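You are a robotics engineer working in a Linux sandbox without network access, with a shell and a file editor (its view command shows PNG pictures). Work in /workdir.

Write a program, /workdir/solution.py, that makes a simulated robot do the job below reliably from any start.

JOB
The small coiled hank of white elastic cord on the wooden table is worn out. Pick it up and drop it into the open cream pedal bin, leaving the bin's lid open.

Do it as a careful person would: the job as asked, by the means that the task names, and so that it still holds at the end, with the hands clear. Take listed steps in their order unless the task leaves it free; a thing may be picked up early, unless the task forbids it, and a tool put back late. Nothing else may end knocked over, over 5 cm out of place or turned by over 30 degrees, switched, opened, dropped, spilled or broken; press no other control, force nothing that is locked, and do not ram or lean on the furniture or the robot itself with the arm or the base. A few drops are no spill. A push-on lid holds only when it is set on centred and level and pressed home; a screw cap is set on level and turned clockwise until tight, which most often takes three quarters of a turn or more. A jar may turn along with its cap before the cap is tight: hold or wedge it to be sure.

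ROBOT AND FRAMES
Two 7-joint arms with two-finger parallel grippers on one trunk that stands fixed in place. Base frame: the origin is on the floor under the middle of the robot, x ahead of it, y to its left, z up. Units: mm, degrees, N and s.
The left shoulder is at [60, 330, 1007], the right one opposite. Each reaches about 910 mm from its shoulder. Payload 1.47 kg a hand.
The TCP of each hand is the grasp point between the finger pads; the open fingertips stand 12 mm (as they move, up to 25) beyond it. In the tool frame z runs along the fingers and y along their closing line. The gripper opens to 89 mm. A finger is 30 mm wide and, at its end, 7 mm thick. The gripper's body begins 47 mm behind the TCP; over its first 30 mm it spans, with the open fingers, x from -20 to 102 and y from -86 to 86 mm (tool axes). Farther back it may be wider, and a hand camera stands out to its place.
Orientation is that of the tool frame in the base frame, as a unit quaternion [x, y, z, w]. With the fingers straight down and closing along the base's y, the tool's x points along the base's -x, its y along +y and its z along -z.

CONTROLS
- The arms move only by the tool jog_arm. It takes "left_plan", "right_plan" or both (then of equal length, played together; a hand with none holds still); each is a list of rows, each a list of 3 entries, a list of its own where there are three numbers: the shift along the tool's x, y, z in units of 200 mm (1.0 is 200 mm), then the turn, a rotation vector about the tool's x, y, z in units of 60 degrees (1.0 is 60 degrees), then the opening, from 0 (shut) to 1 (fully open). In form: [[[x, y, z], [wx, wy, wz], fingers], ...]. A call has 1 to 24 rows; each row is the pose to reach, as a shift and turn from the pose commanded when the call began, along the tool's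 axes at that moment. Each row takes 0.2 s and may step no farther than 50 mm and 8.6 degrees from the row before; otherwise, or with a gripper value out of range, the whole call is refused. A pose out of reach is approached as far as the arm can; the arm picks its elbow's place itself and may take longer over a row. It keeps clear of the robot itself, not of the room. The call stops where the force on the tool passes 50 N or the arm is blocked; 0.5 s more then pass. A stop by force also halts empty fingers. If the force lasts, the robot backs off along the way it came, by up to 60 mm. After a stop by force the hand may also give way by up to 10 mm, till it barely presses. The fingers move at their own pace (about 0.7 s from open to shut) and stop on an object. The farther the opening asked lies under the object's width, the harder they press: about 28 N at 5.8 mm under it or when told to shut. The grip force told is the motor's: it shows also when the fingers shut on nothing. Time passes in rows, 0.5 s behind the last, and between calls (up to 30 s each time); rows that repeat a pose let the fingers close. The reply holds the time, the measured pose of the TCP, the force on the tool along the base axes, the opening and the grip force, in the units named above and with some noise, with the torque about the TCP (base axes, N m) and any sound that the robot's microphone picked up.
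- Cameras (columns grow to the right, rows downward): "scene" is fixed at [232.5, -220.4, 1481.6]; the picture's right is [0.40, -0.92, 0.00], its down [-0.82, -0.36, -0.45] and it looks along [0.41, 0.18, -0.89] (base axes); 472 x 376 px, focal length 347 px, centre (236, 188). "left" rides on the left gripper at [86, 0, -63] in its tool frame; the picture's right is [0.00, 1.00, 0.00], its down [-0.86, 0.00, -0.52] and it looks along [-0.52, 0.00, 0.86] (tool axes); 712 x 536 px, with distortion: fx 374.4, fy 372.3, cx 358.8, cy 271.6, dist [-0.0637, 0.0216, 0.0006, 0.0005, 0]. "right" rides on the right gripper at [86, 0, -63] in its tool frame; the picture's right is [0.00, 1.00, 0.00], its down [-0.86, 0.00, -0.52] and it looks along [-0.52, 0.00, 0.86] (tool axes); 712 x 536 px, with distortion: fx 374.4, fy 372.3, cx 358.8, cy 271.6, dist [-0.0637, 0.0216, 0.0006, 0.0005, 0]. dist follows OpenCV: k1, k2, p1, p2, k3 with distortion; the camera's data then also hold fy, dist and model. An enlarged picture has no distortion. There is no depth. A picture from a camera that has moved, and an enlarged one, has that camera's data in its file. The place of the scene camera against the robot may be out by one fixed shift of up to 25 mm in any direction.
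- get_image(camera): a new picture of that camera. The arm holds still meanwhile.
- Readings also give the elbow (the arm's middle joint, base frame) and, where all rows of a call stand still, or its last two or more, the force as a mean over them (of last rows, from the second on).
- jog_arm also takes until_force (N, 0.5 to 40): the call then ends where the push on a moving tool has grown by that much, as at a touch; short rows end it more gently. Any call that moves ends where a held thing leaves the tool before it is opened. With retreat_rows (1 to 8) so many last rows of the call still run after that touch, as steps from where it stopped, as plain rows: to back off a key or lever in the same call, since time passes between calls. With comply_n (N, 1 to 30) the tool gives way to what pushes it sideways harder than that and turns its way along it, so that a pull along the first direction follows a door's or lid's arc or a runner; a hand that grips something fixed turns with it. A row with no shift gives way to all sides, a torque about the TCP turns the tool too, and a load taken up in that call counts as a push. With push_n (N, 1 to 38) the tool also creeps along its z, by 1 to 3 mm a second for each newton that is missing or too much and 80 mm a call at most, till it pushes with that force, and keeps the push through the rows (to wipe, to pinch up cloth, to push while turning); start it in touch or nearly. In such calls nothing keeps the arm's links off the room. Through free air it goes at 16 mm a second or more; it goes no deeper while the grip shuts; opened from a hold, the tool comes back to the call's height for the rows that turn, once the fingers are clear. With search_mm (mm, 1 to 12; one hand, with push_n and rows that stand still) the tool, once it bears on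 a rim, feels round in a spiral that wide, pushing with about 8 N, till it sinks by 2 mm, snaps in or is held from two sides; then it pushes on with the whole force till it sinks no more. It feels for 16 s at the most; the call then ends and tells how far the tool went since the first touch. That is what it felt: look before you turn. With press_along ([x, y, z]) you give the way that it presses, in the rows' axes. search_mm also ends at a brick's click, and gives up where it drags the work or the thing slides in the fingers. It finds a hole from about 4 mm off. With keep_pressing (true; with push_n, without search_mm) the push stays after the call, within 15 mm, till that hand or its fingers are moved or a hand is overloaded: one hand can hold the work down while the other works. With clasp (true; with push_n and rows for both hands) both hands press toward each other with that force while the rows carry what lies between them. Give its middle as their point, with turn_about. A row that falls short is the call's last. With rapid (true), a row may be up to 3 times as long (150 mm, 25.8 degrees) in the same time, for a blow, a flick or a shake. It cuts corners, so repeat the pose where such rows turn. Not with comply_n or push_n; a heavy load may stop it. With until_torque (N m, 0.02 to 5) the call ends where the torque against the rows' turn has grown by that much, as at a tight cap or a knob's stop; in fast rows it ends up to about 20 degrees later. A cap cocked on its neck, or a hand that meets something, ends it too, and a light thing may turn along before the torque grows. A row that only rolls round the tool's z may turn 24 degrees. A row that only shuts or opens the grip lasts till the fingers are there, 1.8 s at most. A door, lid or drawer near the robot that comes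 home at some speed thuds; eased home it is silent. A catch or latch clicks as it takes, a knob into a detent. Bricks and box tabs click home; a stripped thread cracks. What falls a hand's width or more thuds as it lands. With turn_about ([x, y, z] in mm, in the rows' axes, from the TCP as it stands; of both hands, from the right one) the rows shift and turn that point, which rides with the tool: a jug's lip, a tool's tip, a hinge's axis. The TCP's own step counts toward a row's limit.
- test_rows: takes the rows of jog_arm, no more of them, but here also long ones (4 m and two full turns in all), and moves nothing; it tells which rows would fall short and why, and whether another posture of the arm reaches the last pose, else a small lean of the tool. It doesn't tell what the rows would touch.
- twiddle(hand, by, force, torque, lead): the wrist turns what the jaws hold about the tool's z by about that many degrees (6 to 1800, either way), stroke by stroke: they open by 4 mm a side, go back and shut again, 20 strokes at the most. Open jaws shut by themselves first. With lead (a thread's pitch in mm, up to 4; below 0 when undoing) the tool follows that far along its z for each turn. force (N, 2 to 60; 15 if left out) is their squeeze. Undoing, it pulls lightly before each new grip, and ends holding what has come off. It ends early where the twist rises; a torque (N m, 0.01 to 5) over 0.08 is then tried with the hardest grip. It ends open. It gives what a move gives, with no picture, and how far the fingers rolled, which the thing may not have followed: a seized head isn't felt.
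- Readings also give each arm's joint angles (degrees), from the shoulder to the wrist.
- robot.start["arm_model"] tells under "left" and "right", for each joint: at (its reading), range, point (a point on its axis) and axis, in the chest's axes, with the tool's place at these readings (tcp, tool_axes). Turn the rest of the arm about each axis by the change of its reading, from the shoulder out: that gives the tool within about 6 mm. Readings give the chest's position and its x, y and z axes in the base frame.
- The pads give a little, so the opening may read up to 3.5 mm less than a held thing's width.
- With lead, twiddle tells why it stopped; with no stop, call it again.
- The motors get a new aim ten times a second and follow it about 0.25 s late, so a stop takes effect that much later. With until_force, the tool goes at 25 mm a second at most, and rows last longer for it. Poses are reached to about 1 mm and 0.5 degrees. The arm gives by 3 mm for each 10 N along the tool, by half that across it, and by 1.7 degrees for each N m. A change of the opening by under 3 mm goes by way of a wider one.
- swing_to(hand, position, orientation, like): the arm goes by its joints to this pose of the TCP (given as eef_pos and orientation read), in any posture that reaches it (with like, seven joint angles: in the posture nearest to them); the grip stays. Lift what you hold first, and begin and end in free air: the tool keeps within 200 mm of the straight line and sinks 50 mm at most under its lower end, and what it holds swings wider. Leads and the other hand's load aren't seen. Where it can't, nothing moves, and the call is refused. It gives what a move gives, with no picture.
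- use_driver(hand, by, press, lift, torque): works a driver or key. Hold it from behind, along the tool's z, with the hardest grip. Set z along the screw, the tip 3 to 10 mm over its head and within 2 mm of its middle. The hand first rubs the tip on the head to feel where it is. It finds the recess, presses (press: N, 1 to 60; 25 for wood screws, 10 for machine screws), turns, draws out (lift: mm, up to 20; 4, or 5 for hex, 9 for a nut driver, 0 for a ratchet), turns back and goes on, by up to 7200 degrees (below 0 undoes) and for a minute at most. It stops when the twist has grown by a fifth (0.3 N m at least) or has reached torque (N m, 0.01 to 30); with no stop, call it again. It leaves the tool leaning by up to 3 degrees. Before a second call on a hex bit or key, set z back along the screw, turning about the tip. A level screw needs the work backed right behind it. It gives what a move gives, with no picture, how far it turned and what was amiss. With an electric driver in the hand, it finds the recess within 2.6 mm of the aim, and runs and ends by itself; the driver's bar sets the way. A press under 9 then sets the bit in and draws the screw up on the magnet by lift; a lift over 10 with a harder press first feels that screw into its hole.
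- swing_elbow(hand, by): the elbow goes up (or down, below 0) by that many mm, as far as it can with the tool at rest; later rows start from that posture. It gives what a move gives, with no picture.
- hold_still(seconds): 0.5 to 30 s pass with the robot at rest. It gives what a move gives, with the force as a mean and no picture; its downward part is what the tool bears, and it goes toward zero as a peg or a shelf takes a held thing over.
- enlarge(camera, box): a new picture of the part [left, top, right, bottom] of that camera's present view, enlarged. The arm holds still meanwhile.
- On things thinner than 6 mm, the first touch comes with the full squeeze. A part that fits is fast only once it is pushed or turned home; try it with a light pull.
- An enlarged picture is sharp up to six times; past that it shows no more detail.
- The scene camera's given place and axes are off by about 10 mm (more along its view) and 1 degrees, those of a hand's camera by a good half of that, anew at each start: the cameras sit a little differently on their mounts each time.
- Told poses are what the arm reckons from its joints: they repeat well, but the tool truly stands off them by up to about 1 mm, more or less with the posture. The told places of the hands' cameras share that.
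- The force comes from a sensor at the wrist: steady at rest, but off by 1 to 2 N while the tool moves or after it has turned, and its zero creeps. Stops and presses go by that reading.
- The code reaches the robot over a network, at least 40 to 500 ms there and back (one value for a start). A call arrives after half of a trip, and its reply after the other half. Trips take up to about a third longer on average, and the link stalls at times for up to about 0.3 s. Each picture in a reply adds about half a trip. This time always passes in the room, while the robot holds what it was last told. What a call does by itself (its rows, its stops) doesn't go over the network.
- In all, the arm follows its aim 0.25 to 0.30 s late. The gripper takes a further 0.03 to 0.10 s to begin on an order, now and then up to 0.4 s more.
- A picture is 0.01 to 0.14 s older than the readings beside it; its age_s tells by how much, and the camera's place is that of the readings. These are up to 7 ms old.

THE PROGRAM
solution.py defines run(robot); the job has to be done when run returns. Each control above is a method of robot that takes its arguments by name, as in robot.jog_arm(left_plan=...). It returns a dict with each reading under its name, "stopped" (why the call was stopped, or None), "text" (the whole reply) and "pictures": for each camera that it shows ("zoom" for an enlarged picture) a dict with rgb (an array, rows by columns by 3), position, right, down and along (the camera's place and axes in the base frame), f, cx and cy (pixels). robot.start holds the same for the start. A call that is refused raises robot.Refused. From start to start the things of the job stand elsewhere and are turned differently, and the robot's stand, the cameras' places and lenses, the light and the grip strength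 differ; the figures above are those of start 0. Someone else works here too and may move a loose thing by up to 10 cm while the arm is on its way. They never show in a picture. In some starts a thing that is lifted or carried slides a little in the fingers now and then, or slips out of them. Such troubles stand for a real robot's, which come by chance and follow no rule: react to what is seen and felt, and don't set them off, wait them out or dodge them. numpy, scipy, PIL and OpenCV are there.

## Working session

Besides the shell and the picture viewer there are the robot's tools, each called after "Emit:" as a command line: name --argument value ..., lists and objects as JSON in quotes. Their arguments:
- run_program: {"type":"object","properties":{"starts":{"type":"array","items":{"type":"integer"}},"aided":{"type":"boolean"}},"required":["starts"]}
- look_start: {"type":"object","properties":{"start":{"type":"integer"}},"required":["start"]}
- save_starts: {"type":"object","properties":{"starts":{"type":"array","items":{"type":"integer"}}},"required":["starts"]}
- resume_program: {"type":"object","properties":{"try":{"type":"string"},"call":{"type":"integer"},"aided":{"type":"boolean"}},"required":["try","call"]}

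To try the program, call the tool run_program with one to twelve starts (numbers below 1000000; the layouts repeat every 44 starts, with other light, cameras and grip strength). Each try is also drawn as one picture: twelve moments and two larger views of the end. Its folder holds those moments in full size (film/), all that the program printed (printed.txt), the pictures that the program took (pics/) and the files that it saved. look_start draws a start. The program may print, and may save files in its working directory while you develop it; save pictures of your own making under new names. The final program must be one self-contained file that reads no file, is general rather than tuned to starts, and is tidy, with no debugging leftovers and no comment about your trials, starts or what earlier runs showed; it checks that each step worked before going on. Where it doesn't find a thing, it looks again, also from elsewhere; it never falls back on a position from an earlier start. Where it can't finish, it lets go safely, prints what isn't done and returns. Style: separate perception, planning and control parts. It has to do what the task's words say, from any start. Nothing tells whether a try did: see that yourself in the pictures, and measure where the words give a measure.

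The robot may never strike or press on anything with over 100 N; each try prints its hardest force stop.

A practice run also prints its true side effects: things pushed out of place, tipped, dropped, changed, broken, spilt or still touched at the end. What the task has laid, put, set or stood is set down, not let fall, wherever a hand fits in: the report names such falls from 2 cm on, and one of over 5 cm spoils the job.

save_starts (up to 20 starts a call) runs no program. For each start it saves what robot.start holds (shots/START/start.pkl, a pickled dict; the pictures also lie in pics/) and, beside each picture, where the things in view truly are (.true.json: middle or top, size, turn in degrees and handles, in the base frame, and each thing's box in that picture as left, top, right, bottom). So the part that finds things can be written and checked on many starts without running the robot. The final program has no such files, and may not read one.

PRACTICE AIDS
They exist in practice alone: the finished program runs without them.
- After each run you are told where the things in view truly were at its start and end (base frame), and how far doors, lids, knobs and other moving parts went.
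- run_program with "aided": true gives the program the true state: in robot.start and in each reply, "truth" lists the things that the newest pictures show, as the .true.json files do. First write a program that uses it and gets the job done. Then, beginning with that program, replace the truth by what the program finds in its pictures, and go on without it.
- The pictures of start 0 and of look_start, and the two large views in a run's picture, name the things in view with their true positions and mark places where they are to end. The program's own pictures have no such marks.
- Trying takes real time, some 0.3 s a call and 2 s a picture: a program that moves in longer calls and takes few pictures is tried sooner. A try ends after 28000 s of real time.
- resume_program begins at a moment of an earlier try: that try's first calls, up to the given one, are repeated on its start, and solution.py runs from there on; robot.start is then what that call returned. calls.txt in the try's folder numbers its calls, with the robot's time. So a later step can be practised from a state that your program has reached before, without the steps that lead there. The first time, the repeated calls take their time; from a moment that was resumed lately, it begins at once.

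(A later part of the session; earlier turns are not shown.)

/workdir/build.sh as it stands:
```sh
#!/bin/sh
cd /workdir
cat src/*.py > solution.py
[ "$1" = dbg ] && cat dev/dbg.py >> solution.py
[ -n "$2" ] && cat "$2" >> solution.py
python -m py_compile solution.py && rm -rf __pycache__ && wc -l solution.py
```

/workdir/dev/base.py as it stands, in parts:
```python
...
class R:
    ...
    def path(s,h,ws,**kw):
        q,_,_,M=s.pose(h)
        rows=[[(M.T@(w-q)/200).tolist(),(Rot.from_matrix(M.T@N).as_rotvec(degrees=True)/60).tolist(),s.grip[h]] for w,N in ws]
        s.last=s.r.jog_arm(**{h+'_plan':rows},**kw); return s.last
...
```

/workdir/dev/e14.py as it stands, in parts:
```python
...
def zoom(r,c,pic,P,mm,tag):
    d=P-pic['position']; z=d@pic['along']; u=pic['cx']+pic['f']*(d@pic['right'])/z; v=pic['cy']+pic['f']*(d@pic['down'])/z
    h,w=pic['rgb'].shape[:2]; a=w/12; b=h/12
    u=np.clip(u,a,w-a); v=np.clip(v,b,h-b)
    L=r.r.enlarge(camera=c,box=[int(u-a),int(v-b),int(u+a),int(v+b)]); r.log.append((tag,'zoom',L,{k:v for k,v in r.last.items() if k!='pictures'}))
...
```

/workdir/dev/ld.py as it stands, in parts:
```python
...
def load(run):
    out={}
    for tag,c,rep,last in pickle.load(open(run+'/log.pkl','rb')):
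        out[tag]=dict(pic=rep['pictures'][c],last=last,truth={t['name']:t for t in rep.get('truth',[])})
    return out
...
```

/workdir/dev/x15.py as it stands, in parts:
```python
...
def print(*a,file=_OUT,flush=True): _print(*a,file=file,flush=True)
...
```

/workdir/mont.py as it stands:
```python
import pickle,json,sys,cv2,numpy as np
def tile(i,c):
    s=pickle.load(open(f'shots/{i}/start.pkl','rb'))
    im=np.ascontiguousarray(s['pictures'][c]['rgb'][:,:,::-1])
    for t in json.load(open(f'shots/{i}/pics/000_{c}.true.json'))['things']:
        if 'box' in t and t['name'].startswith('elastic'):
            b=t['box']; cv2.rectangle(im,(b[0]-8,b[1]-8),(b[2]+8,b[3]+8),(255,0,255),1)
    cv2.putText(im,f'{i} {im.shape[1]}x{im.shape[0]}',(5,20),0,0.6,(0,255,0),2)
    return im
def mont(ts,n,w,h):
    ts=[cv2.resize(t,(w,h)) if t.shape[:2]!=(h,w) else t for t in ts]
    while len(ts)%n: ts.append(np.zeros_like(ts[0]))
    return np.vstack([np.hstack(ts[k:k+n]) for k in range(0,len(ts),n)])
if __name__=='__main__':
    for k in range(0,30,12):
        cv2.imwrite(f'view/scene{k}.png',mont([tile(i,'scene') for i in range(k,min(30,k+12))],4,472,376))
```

```bash
cd /workdir && rm -rf dev/src_v16 && cp -r src dev/src_v16 && ./build.sh && awk 'length>120' solution.py | wc -l && grep -nE "debug|DEBUG|trace|pickle|open\(|start [0-9]|trial|earlier run" solution.py; python -m pyflakes solution.py 2>&1 | head; head -30 runs/078_start321/calls.txt | cut -c1-200; grep -n "left the tool" runs/078_start321/calls.txt | cut -c1-200; cat src/c_hank.py
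```

```text
1564 solution.py
0
python3.13: No module named pyflakes
1 1.5 s jog_arm
2 3.0 s jog_arm
3 4.8 s jog_arm
4 6.4 s jog_arm
5 10.2 s swing_to
6 14.1 s swing_to
7 14.3 s get_image
8 16.5 s swing_to
9 18.4 s hold_still
10 18.6 s get_image
11 20.2 s jog_arm
12 22.1 s hold_still
13 22.4 s get_image
14 24.6 s swing_to
15 26.6 s hold_still
16 26.8 s get_image
17 28.4 s jog_arm
18 30.3 s hold_still
19 30.6 s get_image
20 33.2 s hold_still
21 33.4 s get_image
22 33.9 s enlarge
23 35.9 s swing_to
24 36.1 s get_image
25 36.6 s enlarge
26 40.0 s swing_to
27 41.9 s hold_still
28 42.1 s get_image
29 44.4 s jog_arm
30 46.3 s hold_still
def turned(shape, yaw, side):
    return shape[..., :1] * level(yaw) + side * shape[..., 1:] * level(yaw + 90)


@dataclass
class Hank:
    centre: np.ndarray
    yaw: float
    side: int  # 1 the usual way up, -1 turned over
    score: float = 0.0
    surroundings: np.ndarray = None  # surface points round it; None for bare table

    @property
    def outline(self):
        return self.centre + turned(HANK_OUTLINE, self.yaw, self.side)

    @property
    def ground(self):
        return self.centre[2] - HANK_THICKNESS / 2

    def relief(self, places):
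        """How far the surface at these places near the hank stands above the ground that it lies on."""
        if self.surroundings is None:
            return np.zeros(places.shape[:-1])
        nearest = cKDTree(self.surroundings[:, :2]).query(places[..., :2], k=15)[1]
        return np.median(self.surroundings[nearest, 2], axis=-1) - self.ground

    def width(self, direction):
        return float(np.ptp(self.outline @ level(direction)))

    def lies_as(self, other, distance):
        return (span(self.centre, other.centre) < distance and self.side == other.side
                and abs(wrap(self.yaw - other.yaw)) < 15)


def pinkness(colours):
    return np.log(colours.astype(np.float32) + 15) @ np.float32([1, -2, 1])


def pink_spots(view, around, radius, count, least_strength):
    """Places and strengths of spots of the band's size, on the level of `around`, that are pinker than all round."""
    step = max(radius / 400, 0.6)
    grid = level_grid(around, radius, step)
    pink = cv2.GaussianBlur(pinkness(view.colours(grid)), (0, 0), 1.5 / step)
    reach = round(10 / step)
    ring = cv2.circle(np.zeros((2 * reach + 1,) * 2, np.uint8), (reach, reach), reach, 1)
    background = np.maximum(cv2.dilate(pink, ring), np.median(pinkness(view.rgb)))
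    strength = (pink - background) * (view.shows(grid) & (span(grid, around) < radius))
    peaks = (strength == ndimage.maximum_filter(strength, 3 * reach)) & (strength > least_strength)
    return sorted(zip(grid[peaks], strength[peaks]), key=lambda spot: -spot[1])[:count]


def fit_hank(view, spot):
    """Best pose of the hank's outline round a pink spot.

    The score is the share of the outline's pattern that colour and texture explain, whatever the hank lies on.
    """
    step, slack = 0.5, 7
    grid = level_grid(spot, 27, step)
    colours = view.colours(grid)
    log = np.log(cv2.GaussianBlur(colours, (0, 0), 1.2) + 15)
    detail = np.abs(np.log(colours[..., 1] + 15) - log[..., 1])
    features = np.dstack([log, np.sqrt(cv2.GaussianBlur(detail, (0, 0), 1.5))])
    used = (span(grid, spot) > 4.5) & (span(grid, spot) < 27) & view.shows(grid)
    if used.sum() < 4000:
        return Hank(spot, 0.0, 1)
    samples = features[used] - features[used].mean(0)
    spread, directions = np.linalg.eigh(samples.T @ samples / len(samples))
    planes = np.zeros((5, *used.shape), np.float32)
    planes[:4, used] = (samples @ directions / np.sqrt(spread + 2e-5)).T
    planes[4] = used
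    middle = len(used) // 2 - slack

    def fit(yaw, side):
        pattern = np.zeros((2 * middle + 1,) * 2, np.float32)
        corners = turned(HANK_OUTLINE - HANK_BAND, yaw, side)[:, :2] / step + middle
        cv2.fillPoly(pattern, [np.round(corners * 16).astype(np.int32)], 1.0, shift=4)
        means = np.array([cv2.matchTemplate(plane, pattern, cv2.TM_CCORR) for plane in planes]) / len(samples)
        scores = (means[:4] ** 2).sum(0) / np.maximum(means[4] * (1 - means[4]), 0.06)
        row, column = np.unravel_index(scores.argmax(), scores.shape)
        band = spot + step * np.array([column - slack, row - slack, 0])
        return Hank(band - turned(HANK_BAND, yaw, side), yaw, side, float(scores.max()))

    best = max((fit(yaw, side) for yaw in range(0, 360, 12) for side in (1, -1)), key=lambda hank: hank.score)
    return max((fit(best.yaw + turn, best.side) for turn in range(-8, 9, 2)), key=lambda hank: hank.score)


def tint(view, hank):
    """How far the colour within the outline is from that of white cord."""
    inner = hank.centre + np.array([0.5, 0.65, 0.8])[:, None, None] * (hank.outline - hank.centre)
    return float(np.median(np.abs(pinkness(view.colours(inner)))))


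def find_hank(view, around, radius):
    """The hank within `radius` of `around`, lying on that level, or None; a vivid band makes up for a poor outline."""
    hanks = []
    for spot, strength in pink_spots(view, around, radius, 4, 0.07):
        hank = fit_hank(view, spot)
        if hank.score - max(tint(view, hank) - 0.1, 0) > np.interp(strength, *LEAST_SCORES.T):
            hanks.append(hank)
    return max(hanks, key=lambda hank: hank.score, default=None)
```

Emit:
run_program --starts '[30,31,32,33,34,35,36,37,38,39]'

```text
start 30: the program ran to its end; ended at 204 s after 101 calls; force stops 0; side effects: none; picture: runs/079_start30/film.png
truly, at the start (base frame, mm): elastic cord hank middle [711.0, 124.0, 753.0], turned -49.0 degrees; pedal bin middle [738.0, -184.0, 172.0], turned -31.0 degrees
truly, at the end (base frame, mm): elastic cord hank middle [727.0, -148.0, 26.0], turned -32.0 degrees; pedal bin middle [738.0, -184.0, 172.0], turned -31.0 degrees
truly, parts that move: pedal bin lid turns from 0 (shut) to 94 (open) degrees: 94 at the start, 94 to 94 on the way, 94 at the end; left craft cupboard door turns from 0 (shut) to 108 (open) degrees: 0 at the start, 0 to 0 on the way, 0 at the end
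Done: the hank lies in the bin.

start 31: the program ran to its end; ended at 554 s after 293 calls; force stops 0; side effects: none; picture: runs/079_start31/film.png
truly, at the start (base frame, mm): elastic cord hank middle [788.0, 122.0, 753.0], turned 7.0 degrees; pedal bin middle [581.0, -176.0, 172.0], turned 47.0 degrees
truly, at the end (base frame, mm): elastic cord hank middle [583.0, -195.0, 27.0], turned -27.0 degrees; pedal bin middle [581.0, -176.0, 172.0], turned 47.0 degrees
truly, parts that move: pedal bin lid turns from 0 (shut) to 94 (open) degrees: 94 at the start, 94 to 94 on the way, 94 at the end; left craft cupboard door turns from 0 (shut) to 108 (open) degrees: 0 at the start, 0 to 0 on the way, 0 at the end
Done: the hank lies in the bin.

start 32: the program ran to its end; ended at 177 s after 99 calls; force stops 0; side effects: none; picture: runs/079_start32/film.png
truly, at the start (base frame, mm): elastic cord hank middle [701.0, 86.0, 753.0], turned -82.0 degrees; pedal bin middle [365.0, -225.0, 172.0], turned -90.0 degrees
truly, at the end (base frame, mm): elastic cord hank middle [456.0, -273.0, 35.0], turned 126.0 degrees; pedal bin middle [365.0, -225.0, 172.0], turned -90.0 degrees
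truly, parts that move: pedal bin lid turns from 0 (shut) to 94 (open) degrees: 94 at the start, 94 to 94 on the way, 94 at the end; left craft cupboard door turns from 0 (shut) to 108 (open) degrees: 0 at the start, 0 to 0 on the way, 0 at the end
Done: the hank lies in the bin.

start 33: the program ran to its end; ended at 186 s after 100 calls; force stops 0; side effects: none; picture: runs/079_start33/film.png
truly, at the start (base frame, mm): elastic cord hank middle [621.0, 21.0, 753.0], turned 24.0 degrees; pedal bin middle [682.0, -133.0, 172.0], turned -39.0 degrees
truly, at the end (base frame, mm): elastic cord hank middle [714.0, -103.0, 26.0], turned 148.0 degrees; pedal bin middle [682.0, -133.0, 172.0], turned -39.0 degrees
truly, parts that move: pedal bin lid turns from 0 (shut) to 94 (open) degrees: 94 at the start, 94 to 94 on the way, 94 at the end; left craft cupboard door turns from 0 (shut) to 108 (open) degrees: 0 at the start, 0 to 0 on the way, 0 at the end
Done: the hank lies in the bin.

start 34: the program ran to its end; ended at 197 s after 104 calls; force stops 0; side effects: none; picture: runs/079_start34/film.png
truly, at the start (base frame, mm): elastic cord hank middle [873.0, 161.0, 753.0], turned 72.0 degrees; pedal bin middle [385.0, 103.0, 172.0], turned 41.0 degrees; cotton square middle [855.0, -100.0, 763.0], its own corners [[853.0, 46.0, 764.0], [715.0, -90.0, 763.0], [852.0, -231.0, 763.0], [991.0, -96.0, 763.0]], 100% lying open; wool pressing mat middle [861.0, -100.0, 756.0], turned -135.0 degrees
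truly, at the end (base frame, mm): elastic cord hank middle [408.0, 89.0, 26.0], turned -77.0 degrees; pedal bin middle [385.0, 103.0, 172.0], turned 41.0 degrees
truly, parts that move: pedal bin lid turns from 0 (shut) to 94 (open) degrees: 94 at the start, 94 to 94 on the way, 94 at the end
Done: the hank lies in the bin.

start 35: the program ran to its end; ended at 259 s after 145 calls; force stops 0; side effects: none; picture: runs/079_start35/film.png
truly, at the start (base frame, mm): elastic cord hank middle [888.0, 366.0, 753.0], turned -53.0 degrees; pedal bin middle [616.0, -156.0, 172.0], turned 148.0 degrees; cotton square middle [890.0, -135.0, 763.0], its own corners [[888.0, 11.0, 764.0], [751.0, -125.0, 763.0], [888.0, -267.0, 763.0], [1026.0, -131.0, 763.0]], 100% lying open; wool pressing mat middle [897.0, -136.0, 756.0], turned -135.0 degrees
truly, at the end (base frame, mm): elastic cord hank middle [613.0, -155.0, 26.0], turned -58.0 degrees; pedal bin middle [616.0, -156.0, 172.0], turned 148.0 degrees
truly, parts that move: die press lever turns from 0 (shut) to 36 (open) degrees: -0 at the start, -0 to -0 on the way, -0 at the end; pedal bin lid turns from 0 (shut) to 94 (open) degrees: 94 at the start, 94 to 94 on the way, 94 at the end; left craft cupboard door turns from 0 (shut) to 108 (open) degrees: 0 at the start, 0 to 0 on the way, 0 at the end
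Done: the hank lies in the bin.

start 36: the program ran to its end; ended at 196 s after 110 calls; force stops 0; side effects: none; picture: runs/079_start36/film.png
truly, at the start (base frame, mm): elastic cord hank middle [854.0, 178.0, 753.0], turned 18.0 degrees; pedal bin middle [473.0, -16.0, 172.0], turned 29.0 degrees
truly, at the end (base frame, mm): elastic cord hank middle [503.0, -78.0, 26.0], turned -100.0 degrees; pedal bin middle [473.0, -16.0, 172.0], turned 29.0 degrees
truly, parts that move: pedal bin lid turns from 0 (shut) to 94 (open) degrees: 94 at the start, 94 to 94 on the way, 94 at the end
Done: the hank lies in the bin.

start 37: the program ran to its end; ended at 237 s after 121 calls; force stops 0; side effects: none; picture: runs/079_start37/film.png
truly, at the start (base frame, mm): elastic cord hank middle [594.0, 176.0, 753.0], turned 160.0 degrees; pedal bin middle [454.0, -216.0, 172.0], turned -175.0 degrees
truly, at the end (base frame, mm): elastic cord hank middle [395.0, -222.0, 27.0], turned -118.0 degrees; pedal bin middle [454.0, -216.0, 172.0], turned -175.0 degrees
truly, parts that move: pedal bin lid turns from 0 (shut) to 94 (open) degrees: 94 at the start, 94 to 94 on the way, 94 at the end
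Done: the hank lies in the bin.

start 38: the program ran to its end; ended at 241 s after 109 calls; force stops 0; side effects: none; picture: runs/079_start38/film.png
truly, at the start (base frame, mm): elastic cord hank middle [687.0, -18.0, 753.0], turned 157.0 degrees; pedal bin middle [537.0, -239.0, 172.0], turned 51.0 degrees; cotton square middle [890.0, -64.0, 763.0], its own corners [[888.0, 81.0, 764.0], [751.0, -54.0, 763.0], [888.0, -196.0, 763.0], [1026.0, -60.0, 763.0]], 100% lying open
truly, at the end (base frame, mm): elastic cord hank middle [532.0, -188.0, 26.0], turned -78.0 degrees; pedal bin middle [537.0, -239.0, 172.0], turned 51.0 degrees
truly, parts that move: pedal bin lid turns from 0 (shut) to 94 (open) degrees: 94 at the start, 94 to 94 on the way, 94 at the end; left craft cupboard door turns from 0 (shut) to 108 (open) degrees: 0 at the start, 0 to 0 on the way, 0 at the end
Done: the hank lies in the bin.

start 39: the program ran to its end; ended at 193 s after 117 calls; force stops 0; side effects: none; picture: runs/079_start39/film.png
truly, at the start (base frame, mm): elastic cord hank middle [751.0, 185.0, 753.0], turned 101.0 degrees; pedal bin middle [337.0, -188.0, 172.0], turned 4.0 degrees; sponge middle [805.0, -479.0, 816.0]
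truly, at the end (base frame, mm): elastic cord hank middle [405.0, -263.0, 34.0], turned 109.0 degrees; pedal bin middle [337.0, -188.0, 172.0], turned 4.0 degrees
truly, parts that move: die press lever turns from 0 (shut) to 36 (open) degrees: -0 at the start, -0 to -0 on the way, -0 at the end; pedal bin lid turns from 0 (shut) to 94 (open) degrees: 94 at the start, 94 to 94 on the way, 94 at the end; left craft cupboard door turns from 0 (shut) to 108 (open) degrees: 0 at the start, 0 to 0 on the way, 0 at the end
Done: the hank lies in the bin.
```

View /workdir/runs/079_start31/film.png

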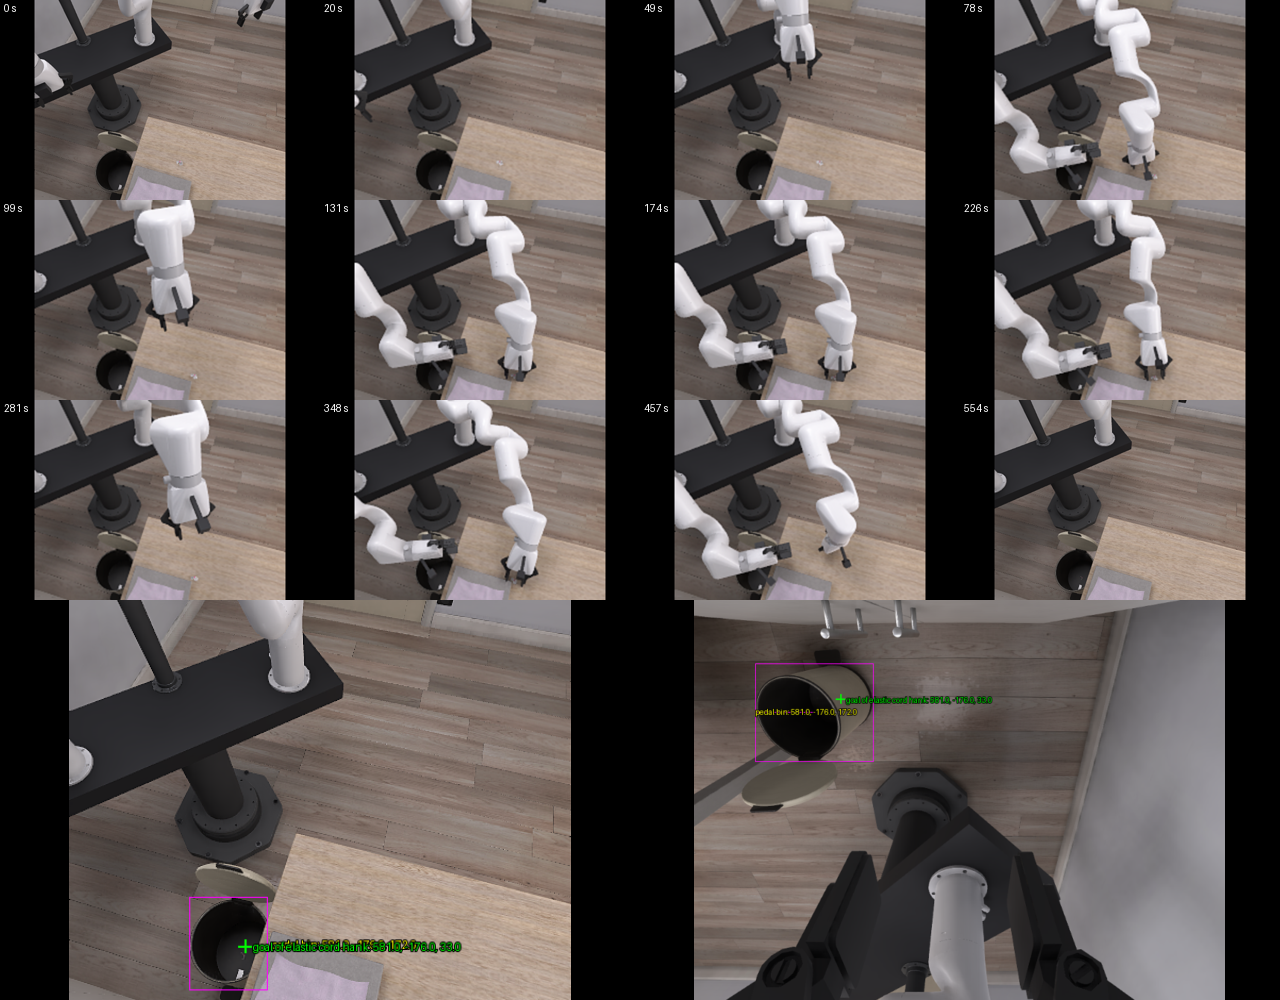

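Emit:
run_program --starts '[40,41,42,43]'

```text
start 40: the program ran to its end; ended at 315 s after 169 calls; force stops 0; side effects: none; picture: runs/080_start40/film.png
truly, at the start (base frame, mm): elastic cord hank middle [915.0, 301.0, 753.0], turned -21.0 degrees; pedal bin middle [325.0, -214.0, 172.0], turned -171.0 degrees
truly, at the end (base frame, mm): elastic cord hank middle [228.0, -254.0, 38.0], turned -24.0 degrees; pedal bin middle [325.0, -214.0, 172.0], turned -171.0 degrees
truly, parts that move: die press lever turns from 0 (shut) to 36 (open) degrees: -0 at the start, -0 to -0 on the way, -0 at the end; pedal bin lid turns from 0 (shut) to 94 (open) degrees: 94 at the start, 94 to 94 on the way, 94 at the end
Done: the hank lies in the bin.

start 41: the program ran to its end; ended at 183 s after 105 calls; force stops 0; side effects: none; picture: runs/080_start41/film.png
truly, at the start (base frame, mm): elastic cord hank middle [823.0, -27.0, 753.0], turned -122.0 degrees; pedal bin middle [400.0, -240.0, 172.0], turned -144.0 degrees
truly, at the end (base frame, mm): elastic cord hank middle [370.0, -245.0, 27.0], turned 19.0 degrees; pedal bin middle [400.0, -240.0, 172.0], turned -144.0 degrees
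truly, parts that move: pedal bin lid turns from 0 (shut) to 94 (open) degrees: 94 at the start, 94 to 94 on the way, 94 at the end; left craft cupboard door turns from 0 (shut) to 108 (open) degrees: 0 at the start, 0 to 0 on the way, 0 at the end
Done: the hank lies in the bin.

start 42: the program ran to its end; ended at 192 s after 98 calls; force stops 0; side effects: none; picture: runs/080_start42/film.png
truly, at the start (base frame, mm): elastic cord hank middle [665.0, 74.0, 753.0], turned 48.0 degrees; pedal bin middle [677.0, -224.0, 172.0], turned 23.0 degrees; sponge middle [805.0, -479.0, 816.0]
truly, at the end (base frame, mm): elastic cord hank middle [740.0, -282.0, 26.0], turned -63.0 degrees; pedal bin middle [677.0, -224.0, 172.0], turned 23.0 degrees
truly, parts that move: pedal bin lid turns from 0 (shut) to 94 (open) degrees: 94 at the start, 94 to 94 on the way, 94 at the end; left craft cupboard door turns from 0 (shut) to 108 (open) degrees: 0 at the start, 0 to 0 on the way, 0 at the end
Done: the hank lies in the bin.

start 43: the program ran to its end; ended at 186 s after 100 calls; force stops 0; side effects: none; picture: runs/080_start43/film.png
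truly, at the start (base frame, mm): elastic cord hank middle [613.0, 144.0, 753.0], turned 153.0 degrees; pedal bin middle [393.0, -193.0, 172.0], turned -123.0 degrees; cotton square middle [875.0, 134.0, 763.0], its own corners [[771.0, 235.0, 764.0], [769.0, 42.0, 763.0], [967.0, 39.0, 763.0], [968.0, 232.0, 763.0]], 100% lying open; wool pressing mat middle [880.0, 138.0, 756.0], turned -90.0 degrees
truly, at the end (base frame, mm): elastic cord hank middle [345.0, -198.0, 27.0], turned -101.0 degrees; pedal bin middle [393.0, -193.0, 172.0], turned -123.0 degrees
truly, parts that move: pedal bin lid turns from 0 (shut) to 94 (open) degrees: 94 at the start, 94 to 94 on the way, 94 at the end
Done: the hank lies in the bin.
```

```bash
cd /workdir && cat > dev/t89.py <<'EOF'
import glob,json,re,os
for r in sorted(glob.glob('/workdir/runs/079_start*')+glob.glob('/workdir/runs/080_start*')):
    L=[l.split() for l in open(r+'/calls.txt') if l[0].isdigit()]
    pics=sorted(p for p in glob.glob(r+'/pics/*.json') if not os.path.basename(p).startswith('000'))
    k=0;out=[];t0=0;run=[]
    for n,t,_,name,*rest in L:
        dt=float(t)-t0;t0=float(t)
        if name in('get_image','enlarge'):
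            d=json.load(open(pics[k])); cam=os.path.basename(pics[k])[4:-5]; k+=1
            z=d['position'][2]
            tag={'scene':'S','zoom':'Z'}.get(cam) or (cam[0].upper()+('^' if z>1100 else f'[{z:.0f}]'))
            if len(run)>7: out.append(f'<{run[0][0]}:'+' '.join(x[1] for x in run)+'>')
            run=[]; out.append(tag)
        else: run.append((n,{'jog_arm':'','swing_to':'s','hold_still':'h'}[name]+(f'{dt:.0f}' if name=='jog_arm' else '')))
    print(r[-7:],' '.join(out[9:]));print()
EOF
python dev/t89.py; python - <<'EOF'
import glob,sys,cv2
sys.path.insert(0,'/workdir')
from mont import mont
ts=[]
for r in sorted(glob.glob('/workdir/runs/079_start*')+glob.glob('/workdir/runs/080_start*')):
    im=cv2.imread(sorted(glob.glob(r+'/pics/*zoom.png'))[-1]); cv2.putText(im,r[-2:],(10,50),0,1.6,(0,255,0),3); ts.append(im)
cv2.imwrite('/workdir/view/final.png',mont(ts,5,320,240))
EOF
```

```text
start30 L^ L^ L^ L^ L[915] L[864] <48:2 h 1 2 2 1 2 2 2 2 2 2 2 2 2 2 2 2 2 2 6 2 2 2 2 2 5 s 2> S <78:4 11 3 2 1 2 6 1 1 2 1 2 s h> R^ R^ R^ Z

start31 L^ L^ L^ L^ L[905] L[858] <48:2 1 2 s 2 4 s h> L^ L^ L[923] L[878] <70:2 h 1 2 2 1 1 1 1 2 1 2 1 2 2 1 2 2 1 1 1 1 1 2 2 1 1 2 1 2 2 2 1 2 s 2 4 s h> L^ L^ L[928] L[882] <123:2 h 1 2 1 1 2 1 1 2 1 1 1 2 1 2 1 1 2 1 2 2 1 2 1 1 2 1 2 s 2 4 s h> L^ L^ <161:6 3 5 1 2 2 3 4 s h> L^ L^ L[929] L[881] <185:2 h 1 2 1 1 2 1 1 1 2 1 2 2 1 1 1 3 1 h 1 2 1 1 2 1 2 s 2 4 s h> L^ L^ L^ L^ L[882] L[835] <237:2 h 1 2 2 1 1 1 1 2 1 2 1 1 1 1 2 1 1 2 1 1 1 5 2 1 2 2 2 6 s 2> S <270:5 11 3 2 1 2 6 1 1 1 1 2 s h> R^ R^ R^ Z

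start32 L^ L^ L^ L^ L[884] L[835] <48:2 h 1 2 1 1 1 1 1 1 1 1 2 1 1 1 2 3 2 1 2 2 2 6 s 2> S <75:1 6 11 3 2 1 2 6 1 1 1 1 2 s h> R^ R^ R^ Z

start33 L^ L^ L^ L^ L[885] L[835] <48:2 h 1 2 1 1 1 1 1 1 1 2 1 1 2 1 1 1 5 1 2 1 2 2 2 6 s 2> S <77:4 11 3 2 1 1 6 1 1 1 1 2 s h> R^ R^ R^ Z

start34 L^ L^ L^ L^ L[924] L[879] <48:2 h 1 2 1 1 1 1 2 1 1 1 1 2 2 1 2 1 2 2 2 1 5 2 1 2 2 2 6 s 2> S <80:6 11 3 2 1 2 6 1 1 1 1 2 s s h> L^ L^ L^ Z

start35 L^ L^ L^ L^ L[925] L[878] <48:1 h 1 1 1 1 1 1 1 1 1 1 1 1 2 2 1 2 h 1 1 1 1 2 1 2 s 2 4 s h> L^ L^ L[919] L[871] <93:2 h 1 1 1 1 1 1 1 1 1 1 2 1 1 1 1 1 1 5 1 1 2 2 1 3 s 2> S <122:3 11 3 2 1 2 6 1 1 1 1 2 s h> R^ R^ R^ Z

start36 L^ L^ L^ L^ L[917] L^ L^ L[885] L[835] <58:2 h 1 2 1 1 1 1 1 1 1 1 1 1 2 1 2 2 1 4 2 1 2 2 2 6 s 2> S <87:4 11 3 2 1 2 6 1 1 1 1 2 s h> R^ R^ R^ Z

start37 L^ L^ L^ L^ L[890] L[844] <48:2 1 2 s 2 3 s h> L^ L^ L[881] L[835] <70:1 h 1 2 1 1 1 1 1 1 1 1 1 1 2 2 1 3 2 1 2 2 1 3 s 2> S <97:1 6 9 3 2 1 2 6 1 1 1 1 2 s h> R^ R^ R^ Z

start38 R^ R^ R^ R^ L^ L^ L[920] L[874] <55:2 h 1 2 2 2 2 2 2 2 2 2 2 2 2 2 2 2 2 2 1 6 2 1 2 2 2 6 s 3> S <86:6 11 3 2 2 2 6 1 1 2 1 2 s h> R^ R^ R^ Z

start39 L^ L^ L^ L^ L[883] L^ L^ L[922] L[874] <58:1 h 1 1 1 1 1 1 1 1 1 1 1 1 1 1 1 1 1 1 2 1 2 1 2 4 1 1 2 2 2 5 s 1> S <93:2 5 11 3 2 1 2 5 1 1 1 1 2 s h> R^ R^ R^ Z

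start40 Z Z Z Z Z L^ L^ L^ L^ L^ L^ L[929] L^ L^ L[928] L[882] <66:2 h 1 2 1 1 1 1 1 1 1 1 1 2 2 1 1 1 4 3 2 1 4 s s h> R^ R^ R[902] R[851] <106:2 h 1 2 1 1 1 1 1 1 1 1 1 2 2 1 1 2 1 1 2 1 2 2 1 1 2 1 5 2 1 2 2 1 5 s 2> S <144:1 6 11 3 2 1 2 6 1 1 1 1 2 s s h> R^ R^ R^ Z

start41 L^ L^ L^ L^ L[919] L[877] <48:1 h 1 2 1 1 1 1 1 1 1 1 1 1 1 1 2 2 1 1 1 2 2 6 1 1 2 2 2 5 s 1> S <81:2 5 10 3 2 1 2 6 2 1 1 1 2 s h> R^ R^ R^ Z

start42 L^ L^ L^ L^ L[882] L[834] <48:2 h 1 2 2 1 2 2 2 1 2 2 2 2 2 2 1 4 2 1 2 2 2 6 s 2> S <75:5 11 3 2 1 2 6 2 1 2 1 2 s h> R^ R^ R^ Z

start43 L^ L^ L^ L^ L[886] L[835] <48:2 h 1 2 1 1 1 1 1 1 1 1 2 2 1 2 1 2 1 5 2 1 2 2 1 4 s 2> S <77:6 11 3 2 1 2 6 1 1 1 1 2 s h> R^ R^ R^ Z
```

View /workdir/view/final.png

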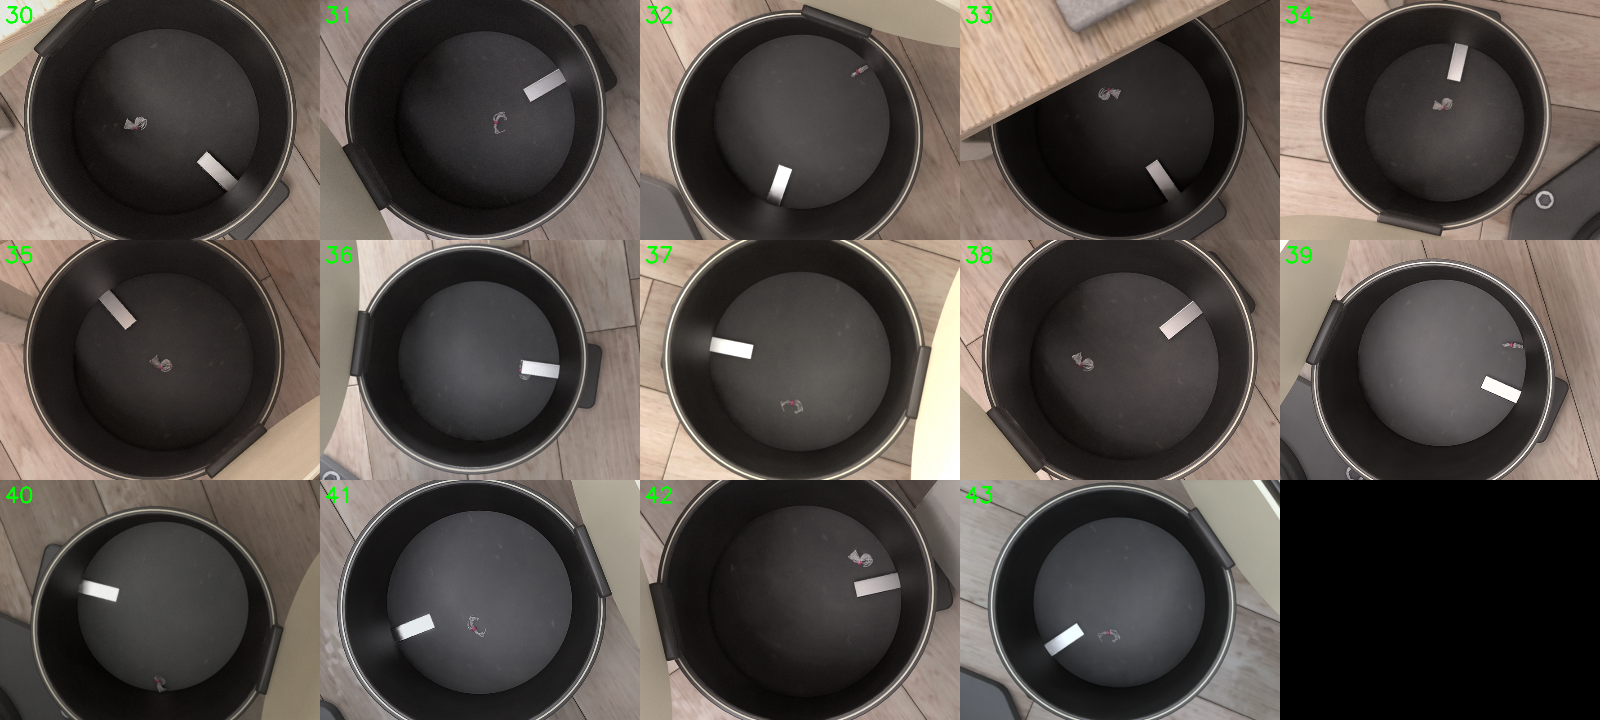

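```bash
cd /workdir && cp solution.py dev/final_v16.py && cmp solution.py runs/080_start43/solution.py && sed -n '94,108p;143,156p;198,212p' runs/079_start31/calls.txt | tr '\n' '|'; echo; sed -n '60,70p' runs/079_start35/calls.txt | tr '\n' '|'; cat > solution.py <<'EOF'
def run(robot):
    s = robot.start
    print({k: s[k] for k in ("time_s", "stopped", "left_eef_pos", "left_finger_gap", "left_grip_force")})
EOF
```

```text
94 163.4 s jog_arm|95 164.8 s jog_arm|96 166.2 s jog_arm|97 167.8 s jog_arm|98 168.9 s jog_arm|99 170.8 s jog_arm|100 172.5 s jog_arm|101 174.3 s jog_arm|102 175.5 s jog_arm|103 177.4 s jog_arm|104 180.8 s swing_to|105 182.6 s jog_arm|106 186.9 s jog_arm|107 189.2 s swing_to|108 191.2 s hold_still|143 251.7 s jog_arm|144 253.3 s jog_arm|145 254.7 s jog_arm|146 256.3 s jog_arm|147 257.5 s jog_arm|148 258.4 s jog_arm|149 260.5 s jog_arm|150 261.6 s jog_arm|151 263.4 s jog_arm|152 266.7 s swing_to|153 268.6 s jog_arm|154 272.6 s jog_arm|155 275.2 s swing_to|156 277.1 s hold_still|198 369.5 s jog_arm|199 370.9 s jog_arm|200 372.3 s jog_arm|201 373.6 s jog_arm|202 376.3 s jog_arm|203 377.5 s jog_arm|204 379.5 s hold_still|205 380.5 s jog_arm|206 382.9 s jog_arm|207 384.1 s jog_arm|208 385.3 s jog_arm|209 387.1 s jog_arm|210 388.1 s jog_arm|211 390.1 s jog_arm|212 393.5 s swing_to|
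60 100.4 s jog_arm|61 101.6 s jog_arm|62 103.2 s jog_arm|63 104.8 s jog_arm|64 105.9 s jog_arm|65 107.7 s jog_arm|66 109.5 s hold_still|67 110.3 s jog_arm|68 111.3 s jog_arm|69 112.3 s jog_arm|70 113.3 s jog_arm|
```

Emit:
resume_program --try "079_start31" --call 98

```text
start 31: the program ran to its end; ended at 169 s after 0 calls; force stops 0; side effects: none; picture: runs/081_start31/film.png
truly, at the start (base frame, mm): elastic cord hank middle [788.0, 122.0, 753.0], turned 7.0 degrees; pedal bin middle [581.0, -176.0, 172.0], turned 47.0 degrees
truly, at the end (base frame, mm): elastic cord hank middle [870.0, 142.0, 753.0], turned 17.0 degrees; pedal bin middle [581.0, -176.0, 172.0], turned 47.0 degrees; cotton square middle [890.0, -64.0, 763.0], its own corners [[888.0, 81.0, 764.0], [751.0, -54.0, 763.0], [888.0, -196.0, 763.0], [1026.0, -60.0, 763.0]], 100% lying open; wool pressing mat middle [897.0, -65.0, 756.0], turned -135.0 degrees; stiff felt square middle [1054.0, 43.0, 751.0], turned -141.0 degrees; stiff felt square middle [1102.0, -5.0, 751.0], turned -132.0 degrees; stiff felt square middle [1150.0, -54.0, 751.0], turned -123.0 degrees; tailor's chalk middle [1197.0, 334.0, 753.0], turned -115.0 degrees; pedal bin lid middle [472.0, -76.0, 474.0], turned to 94.0 degrees (shut 0.0, open 94.0)
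truly, parts that move: pedal bin lid turns from 0 (shut) to 94 (open) degrees: 94 at the start, 94 to 94 on the way, 94 at the end
{'time_s': 168.9, 'stopped': None, 'left_eef_pos': [857.2, 148.5, 779.1], 'left_finger_gap': 21.1, 'left_grip_force': 0.0}
```

Emit:
resume_program --try "079_start31" --call 147

```text
start 31: the program ran to its end; ended at 258 s after 0 calls; force stops 0; side effects: none; picture: runs/082_start31/film.png
truly, at the start (base frame, mm): elastic cord hank middle [788.0, 122.0, 753.0], turned 7.0 degrees; pedal bin middle [581.0, -176.0, 172.0], turned 47.0 degrees
truly, at the end (base frame, mm): elastic cord hank middle [872.0, 141.0, 753.0], turned 18.0 degrees; pedal bin middle [581.0, -176.0, 172.0], turned 47.0 degrees; cotton square middle [890.0, -64.0, 763.0], its own corners [[888.0, 81.0, 764.0], [751.0, -54.0, 763.0], [888.0, -196.0, 763.0], [1026.0, -60.0, 763.0]], 100% lying open; wool pressing mat middle [897.0, -65.0, 756.0], turned -135.0 degrees
truly, parts that move: pedal bin lid turns from 0 (shut) to 94 (open) degrees: 94 at the start, 94 to 94 on the way, 94 at the end
{'time_s': 257.5, 'stopped': None, 'left_eef_pos': [855.7, 148.1, 809.2], 'left_finger_gap': 22.4, 'left_grip_force': 0.1}
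```

Emit:
resume_program --try "079_start31" --call 202

```text
start 31: the program ran to its end; ended at 380 s after 0 calls; force stops 0; side effects: elastic hank is still touched; picture: runs/083_start31/film.png
truly, at the start (base frame, mm): elastic cord hank middle [788.0, 122.0, 753.0], turned 7.0 degrees; pedal bin middle [581.0, -176.0, 172.0], turned 47.0 degrees
truly, at the end (base frame, mm): elastic cord hank middle [719.0, 112.0, 829.0], turned 133.0 degrees; pedal bin middle [581.0, -176.0, 172.0], turned 47.0 degrees; cotton square middle [891.0, -65.0, 763.0], its own corners [[891.0, 80.0, 764.0], [752.0, -54.0, 763.0], [888.0, -197.0, 763.0], [1027.0, -62.0, 763.0]], 100% lying open; wool pressing mat middle [898.0, -66.0, 756.0], turned -135.0 degrees; stiff felt square middle [1054.0, 43.0, 751.0], turned -141.0 degrees
truly, parts that move: pedal bin lid turns from 0 (shut) to 94 (open) degrees: 94 at the start, 94 to 94 on the way, 94 at the end
{'time_s': 379.5, 'stopped': None, 'left_eef_pos': [725.9, 132.2, 846.1], 'left_finger_gap': 24.5, 'left_grip_force': 6.4}
```

Emit:
resume_program --try "079_start35" --call 63

```text
start 35: the program ran to its end; ended at 105 s after 0 calls; force stops 0; side effects: elastic hank is still touched; picture: runs/084_start35/film.png
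truly, at the start (base frame, mm): elastic cord hank middle [888.0, 366.0, 753.0], turned -53.0 degrees; pedal bin middle [616.0, -156.0, 172.0], turned 148.0 degrees; cotton square middle [890.0, -135.0, 763.0], its own corners [[888.0, 11.0, 764.0], [751.0, -125.0, 763.0], [888.0, -267.0, 763.0], [1026.0, -131.0, 763.0]], 100% lying open; wool pressing mat middle [897.0, -136.0, 756.0], turned -135.0 degrees
truly, at the end (base frame, mm): elastic cord hank middle [888.0, 366.0, 784.0], turned -53.0 degrees; pedal bin middle [616.0, -156.0, 172.0], turned 148.0 degrees; tailor's chalk middle [1197.0, 263.0, 753.0], turned -115.0 degrees; stiff felt square middle [1054.0, -28.0, 751.0], turned -141.0 degrees; die press lever middle [1157.0, 17.0, 881.0], turned to -0.0 degrees (shut 0.0, open 36.0)
truly, parts that move: die press lever turns from 0 (shut) to 36 (open) degrees: -0 at the start, -0 to -0 on the way, -0 at the end
{'time_s': 104.8, 'stopped': None, 'left_eef_pos': [889.7, 365.1, 810.6], 'left_finger_gap': 18.5, 'left_grip_force': 7.7}
```

```bash
cd /workdir && ./build.sh && cmp solution.py dev/final_v16.py && cmp solution.py runs/080_start43/solution.py && echo identical
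```

```text
1564 solution.py
identical
```

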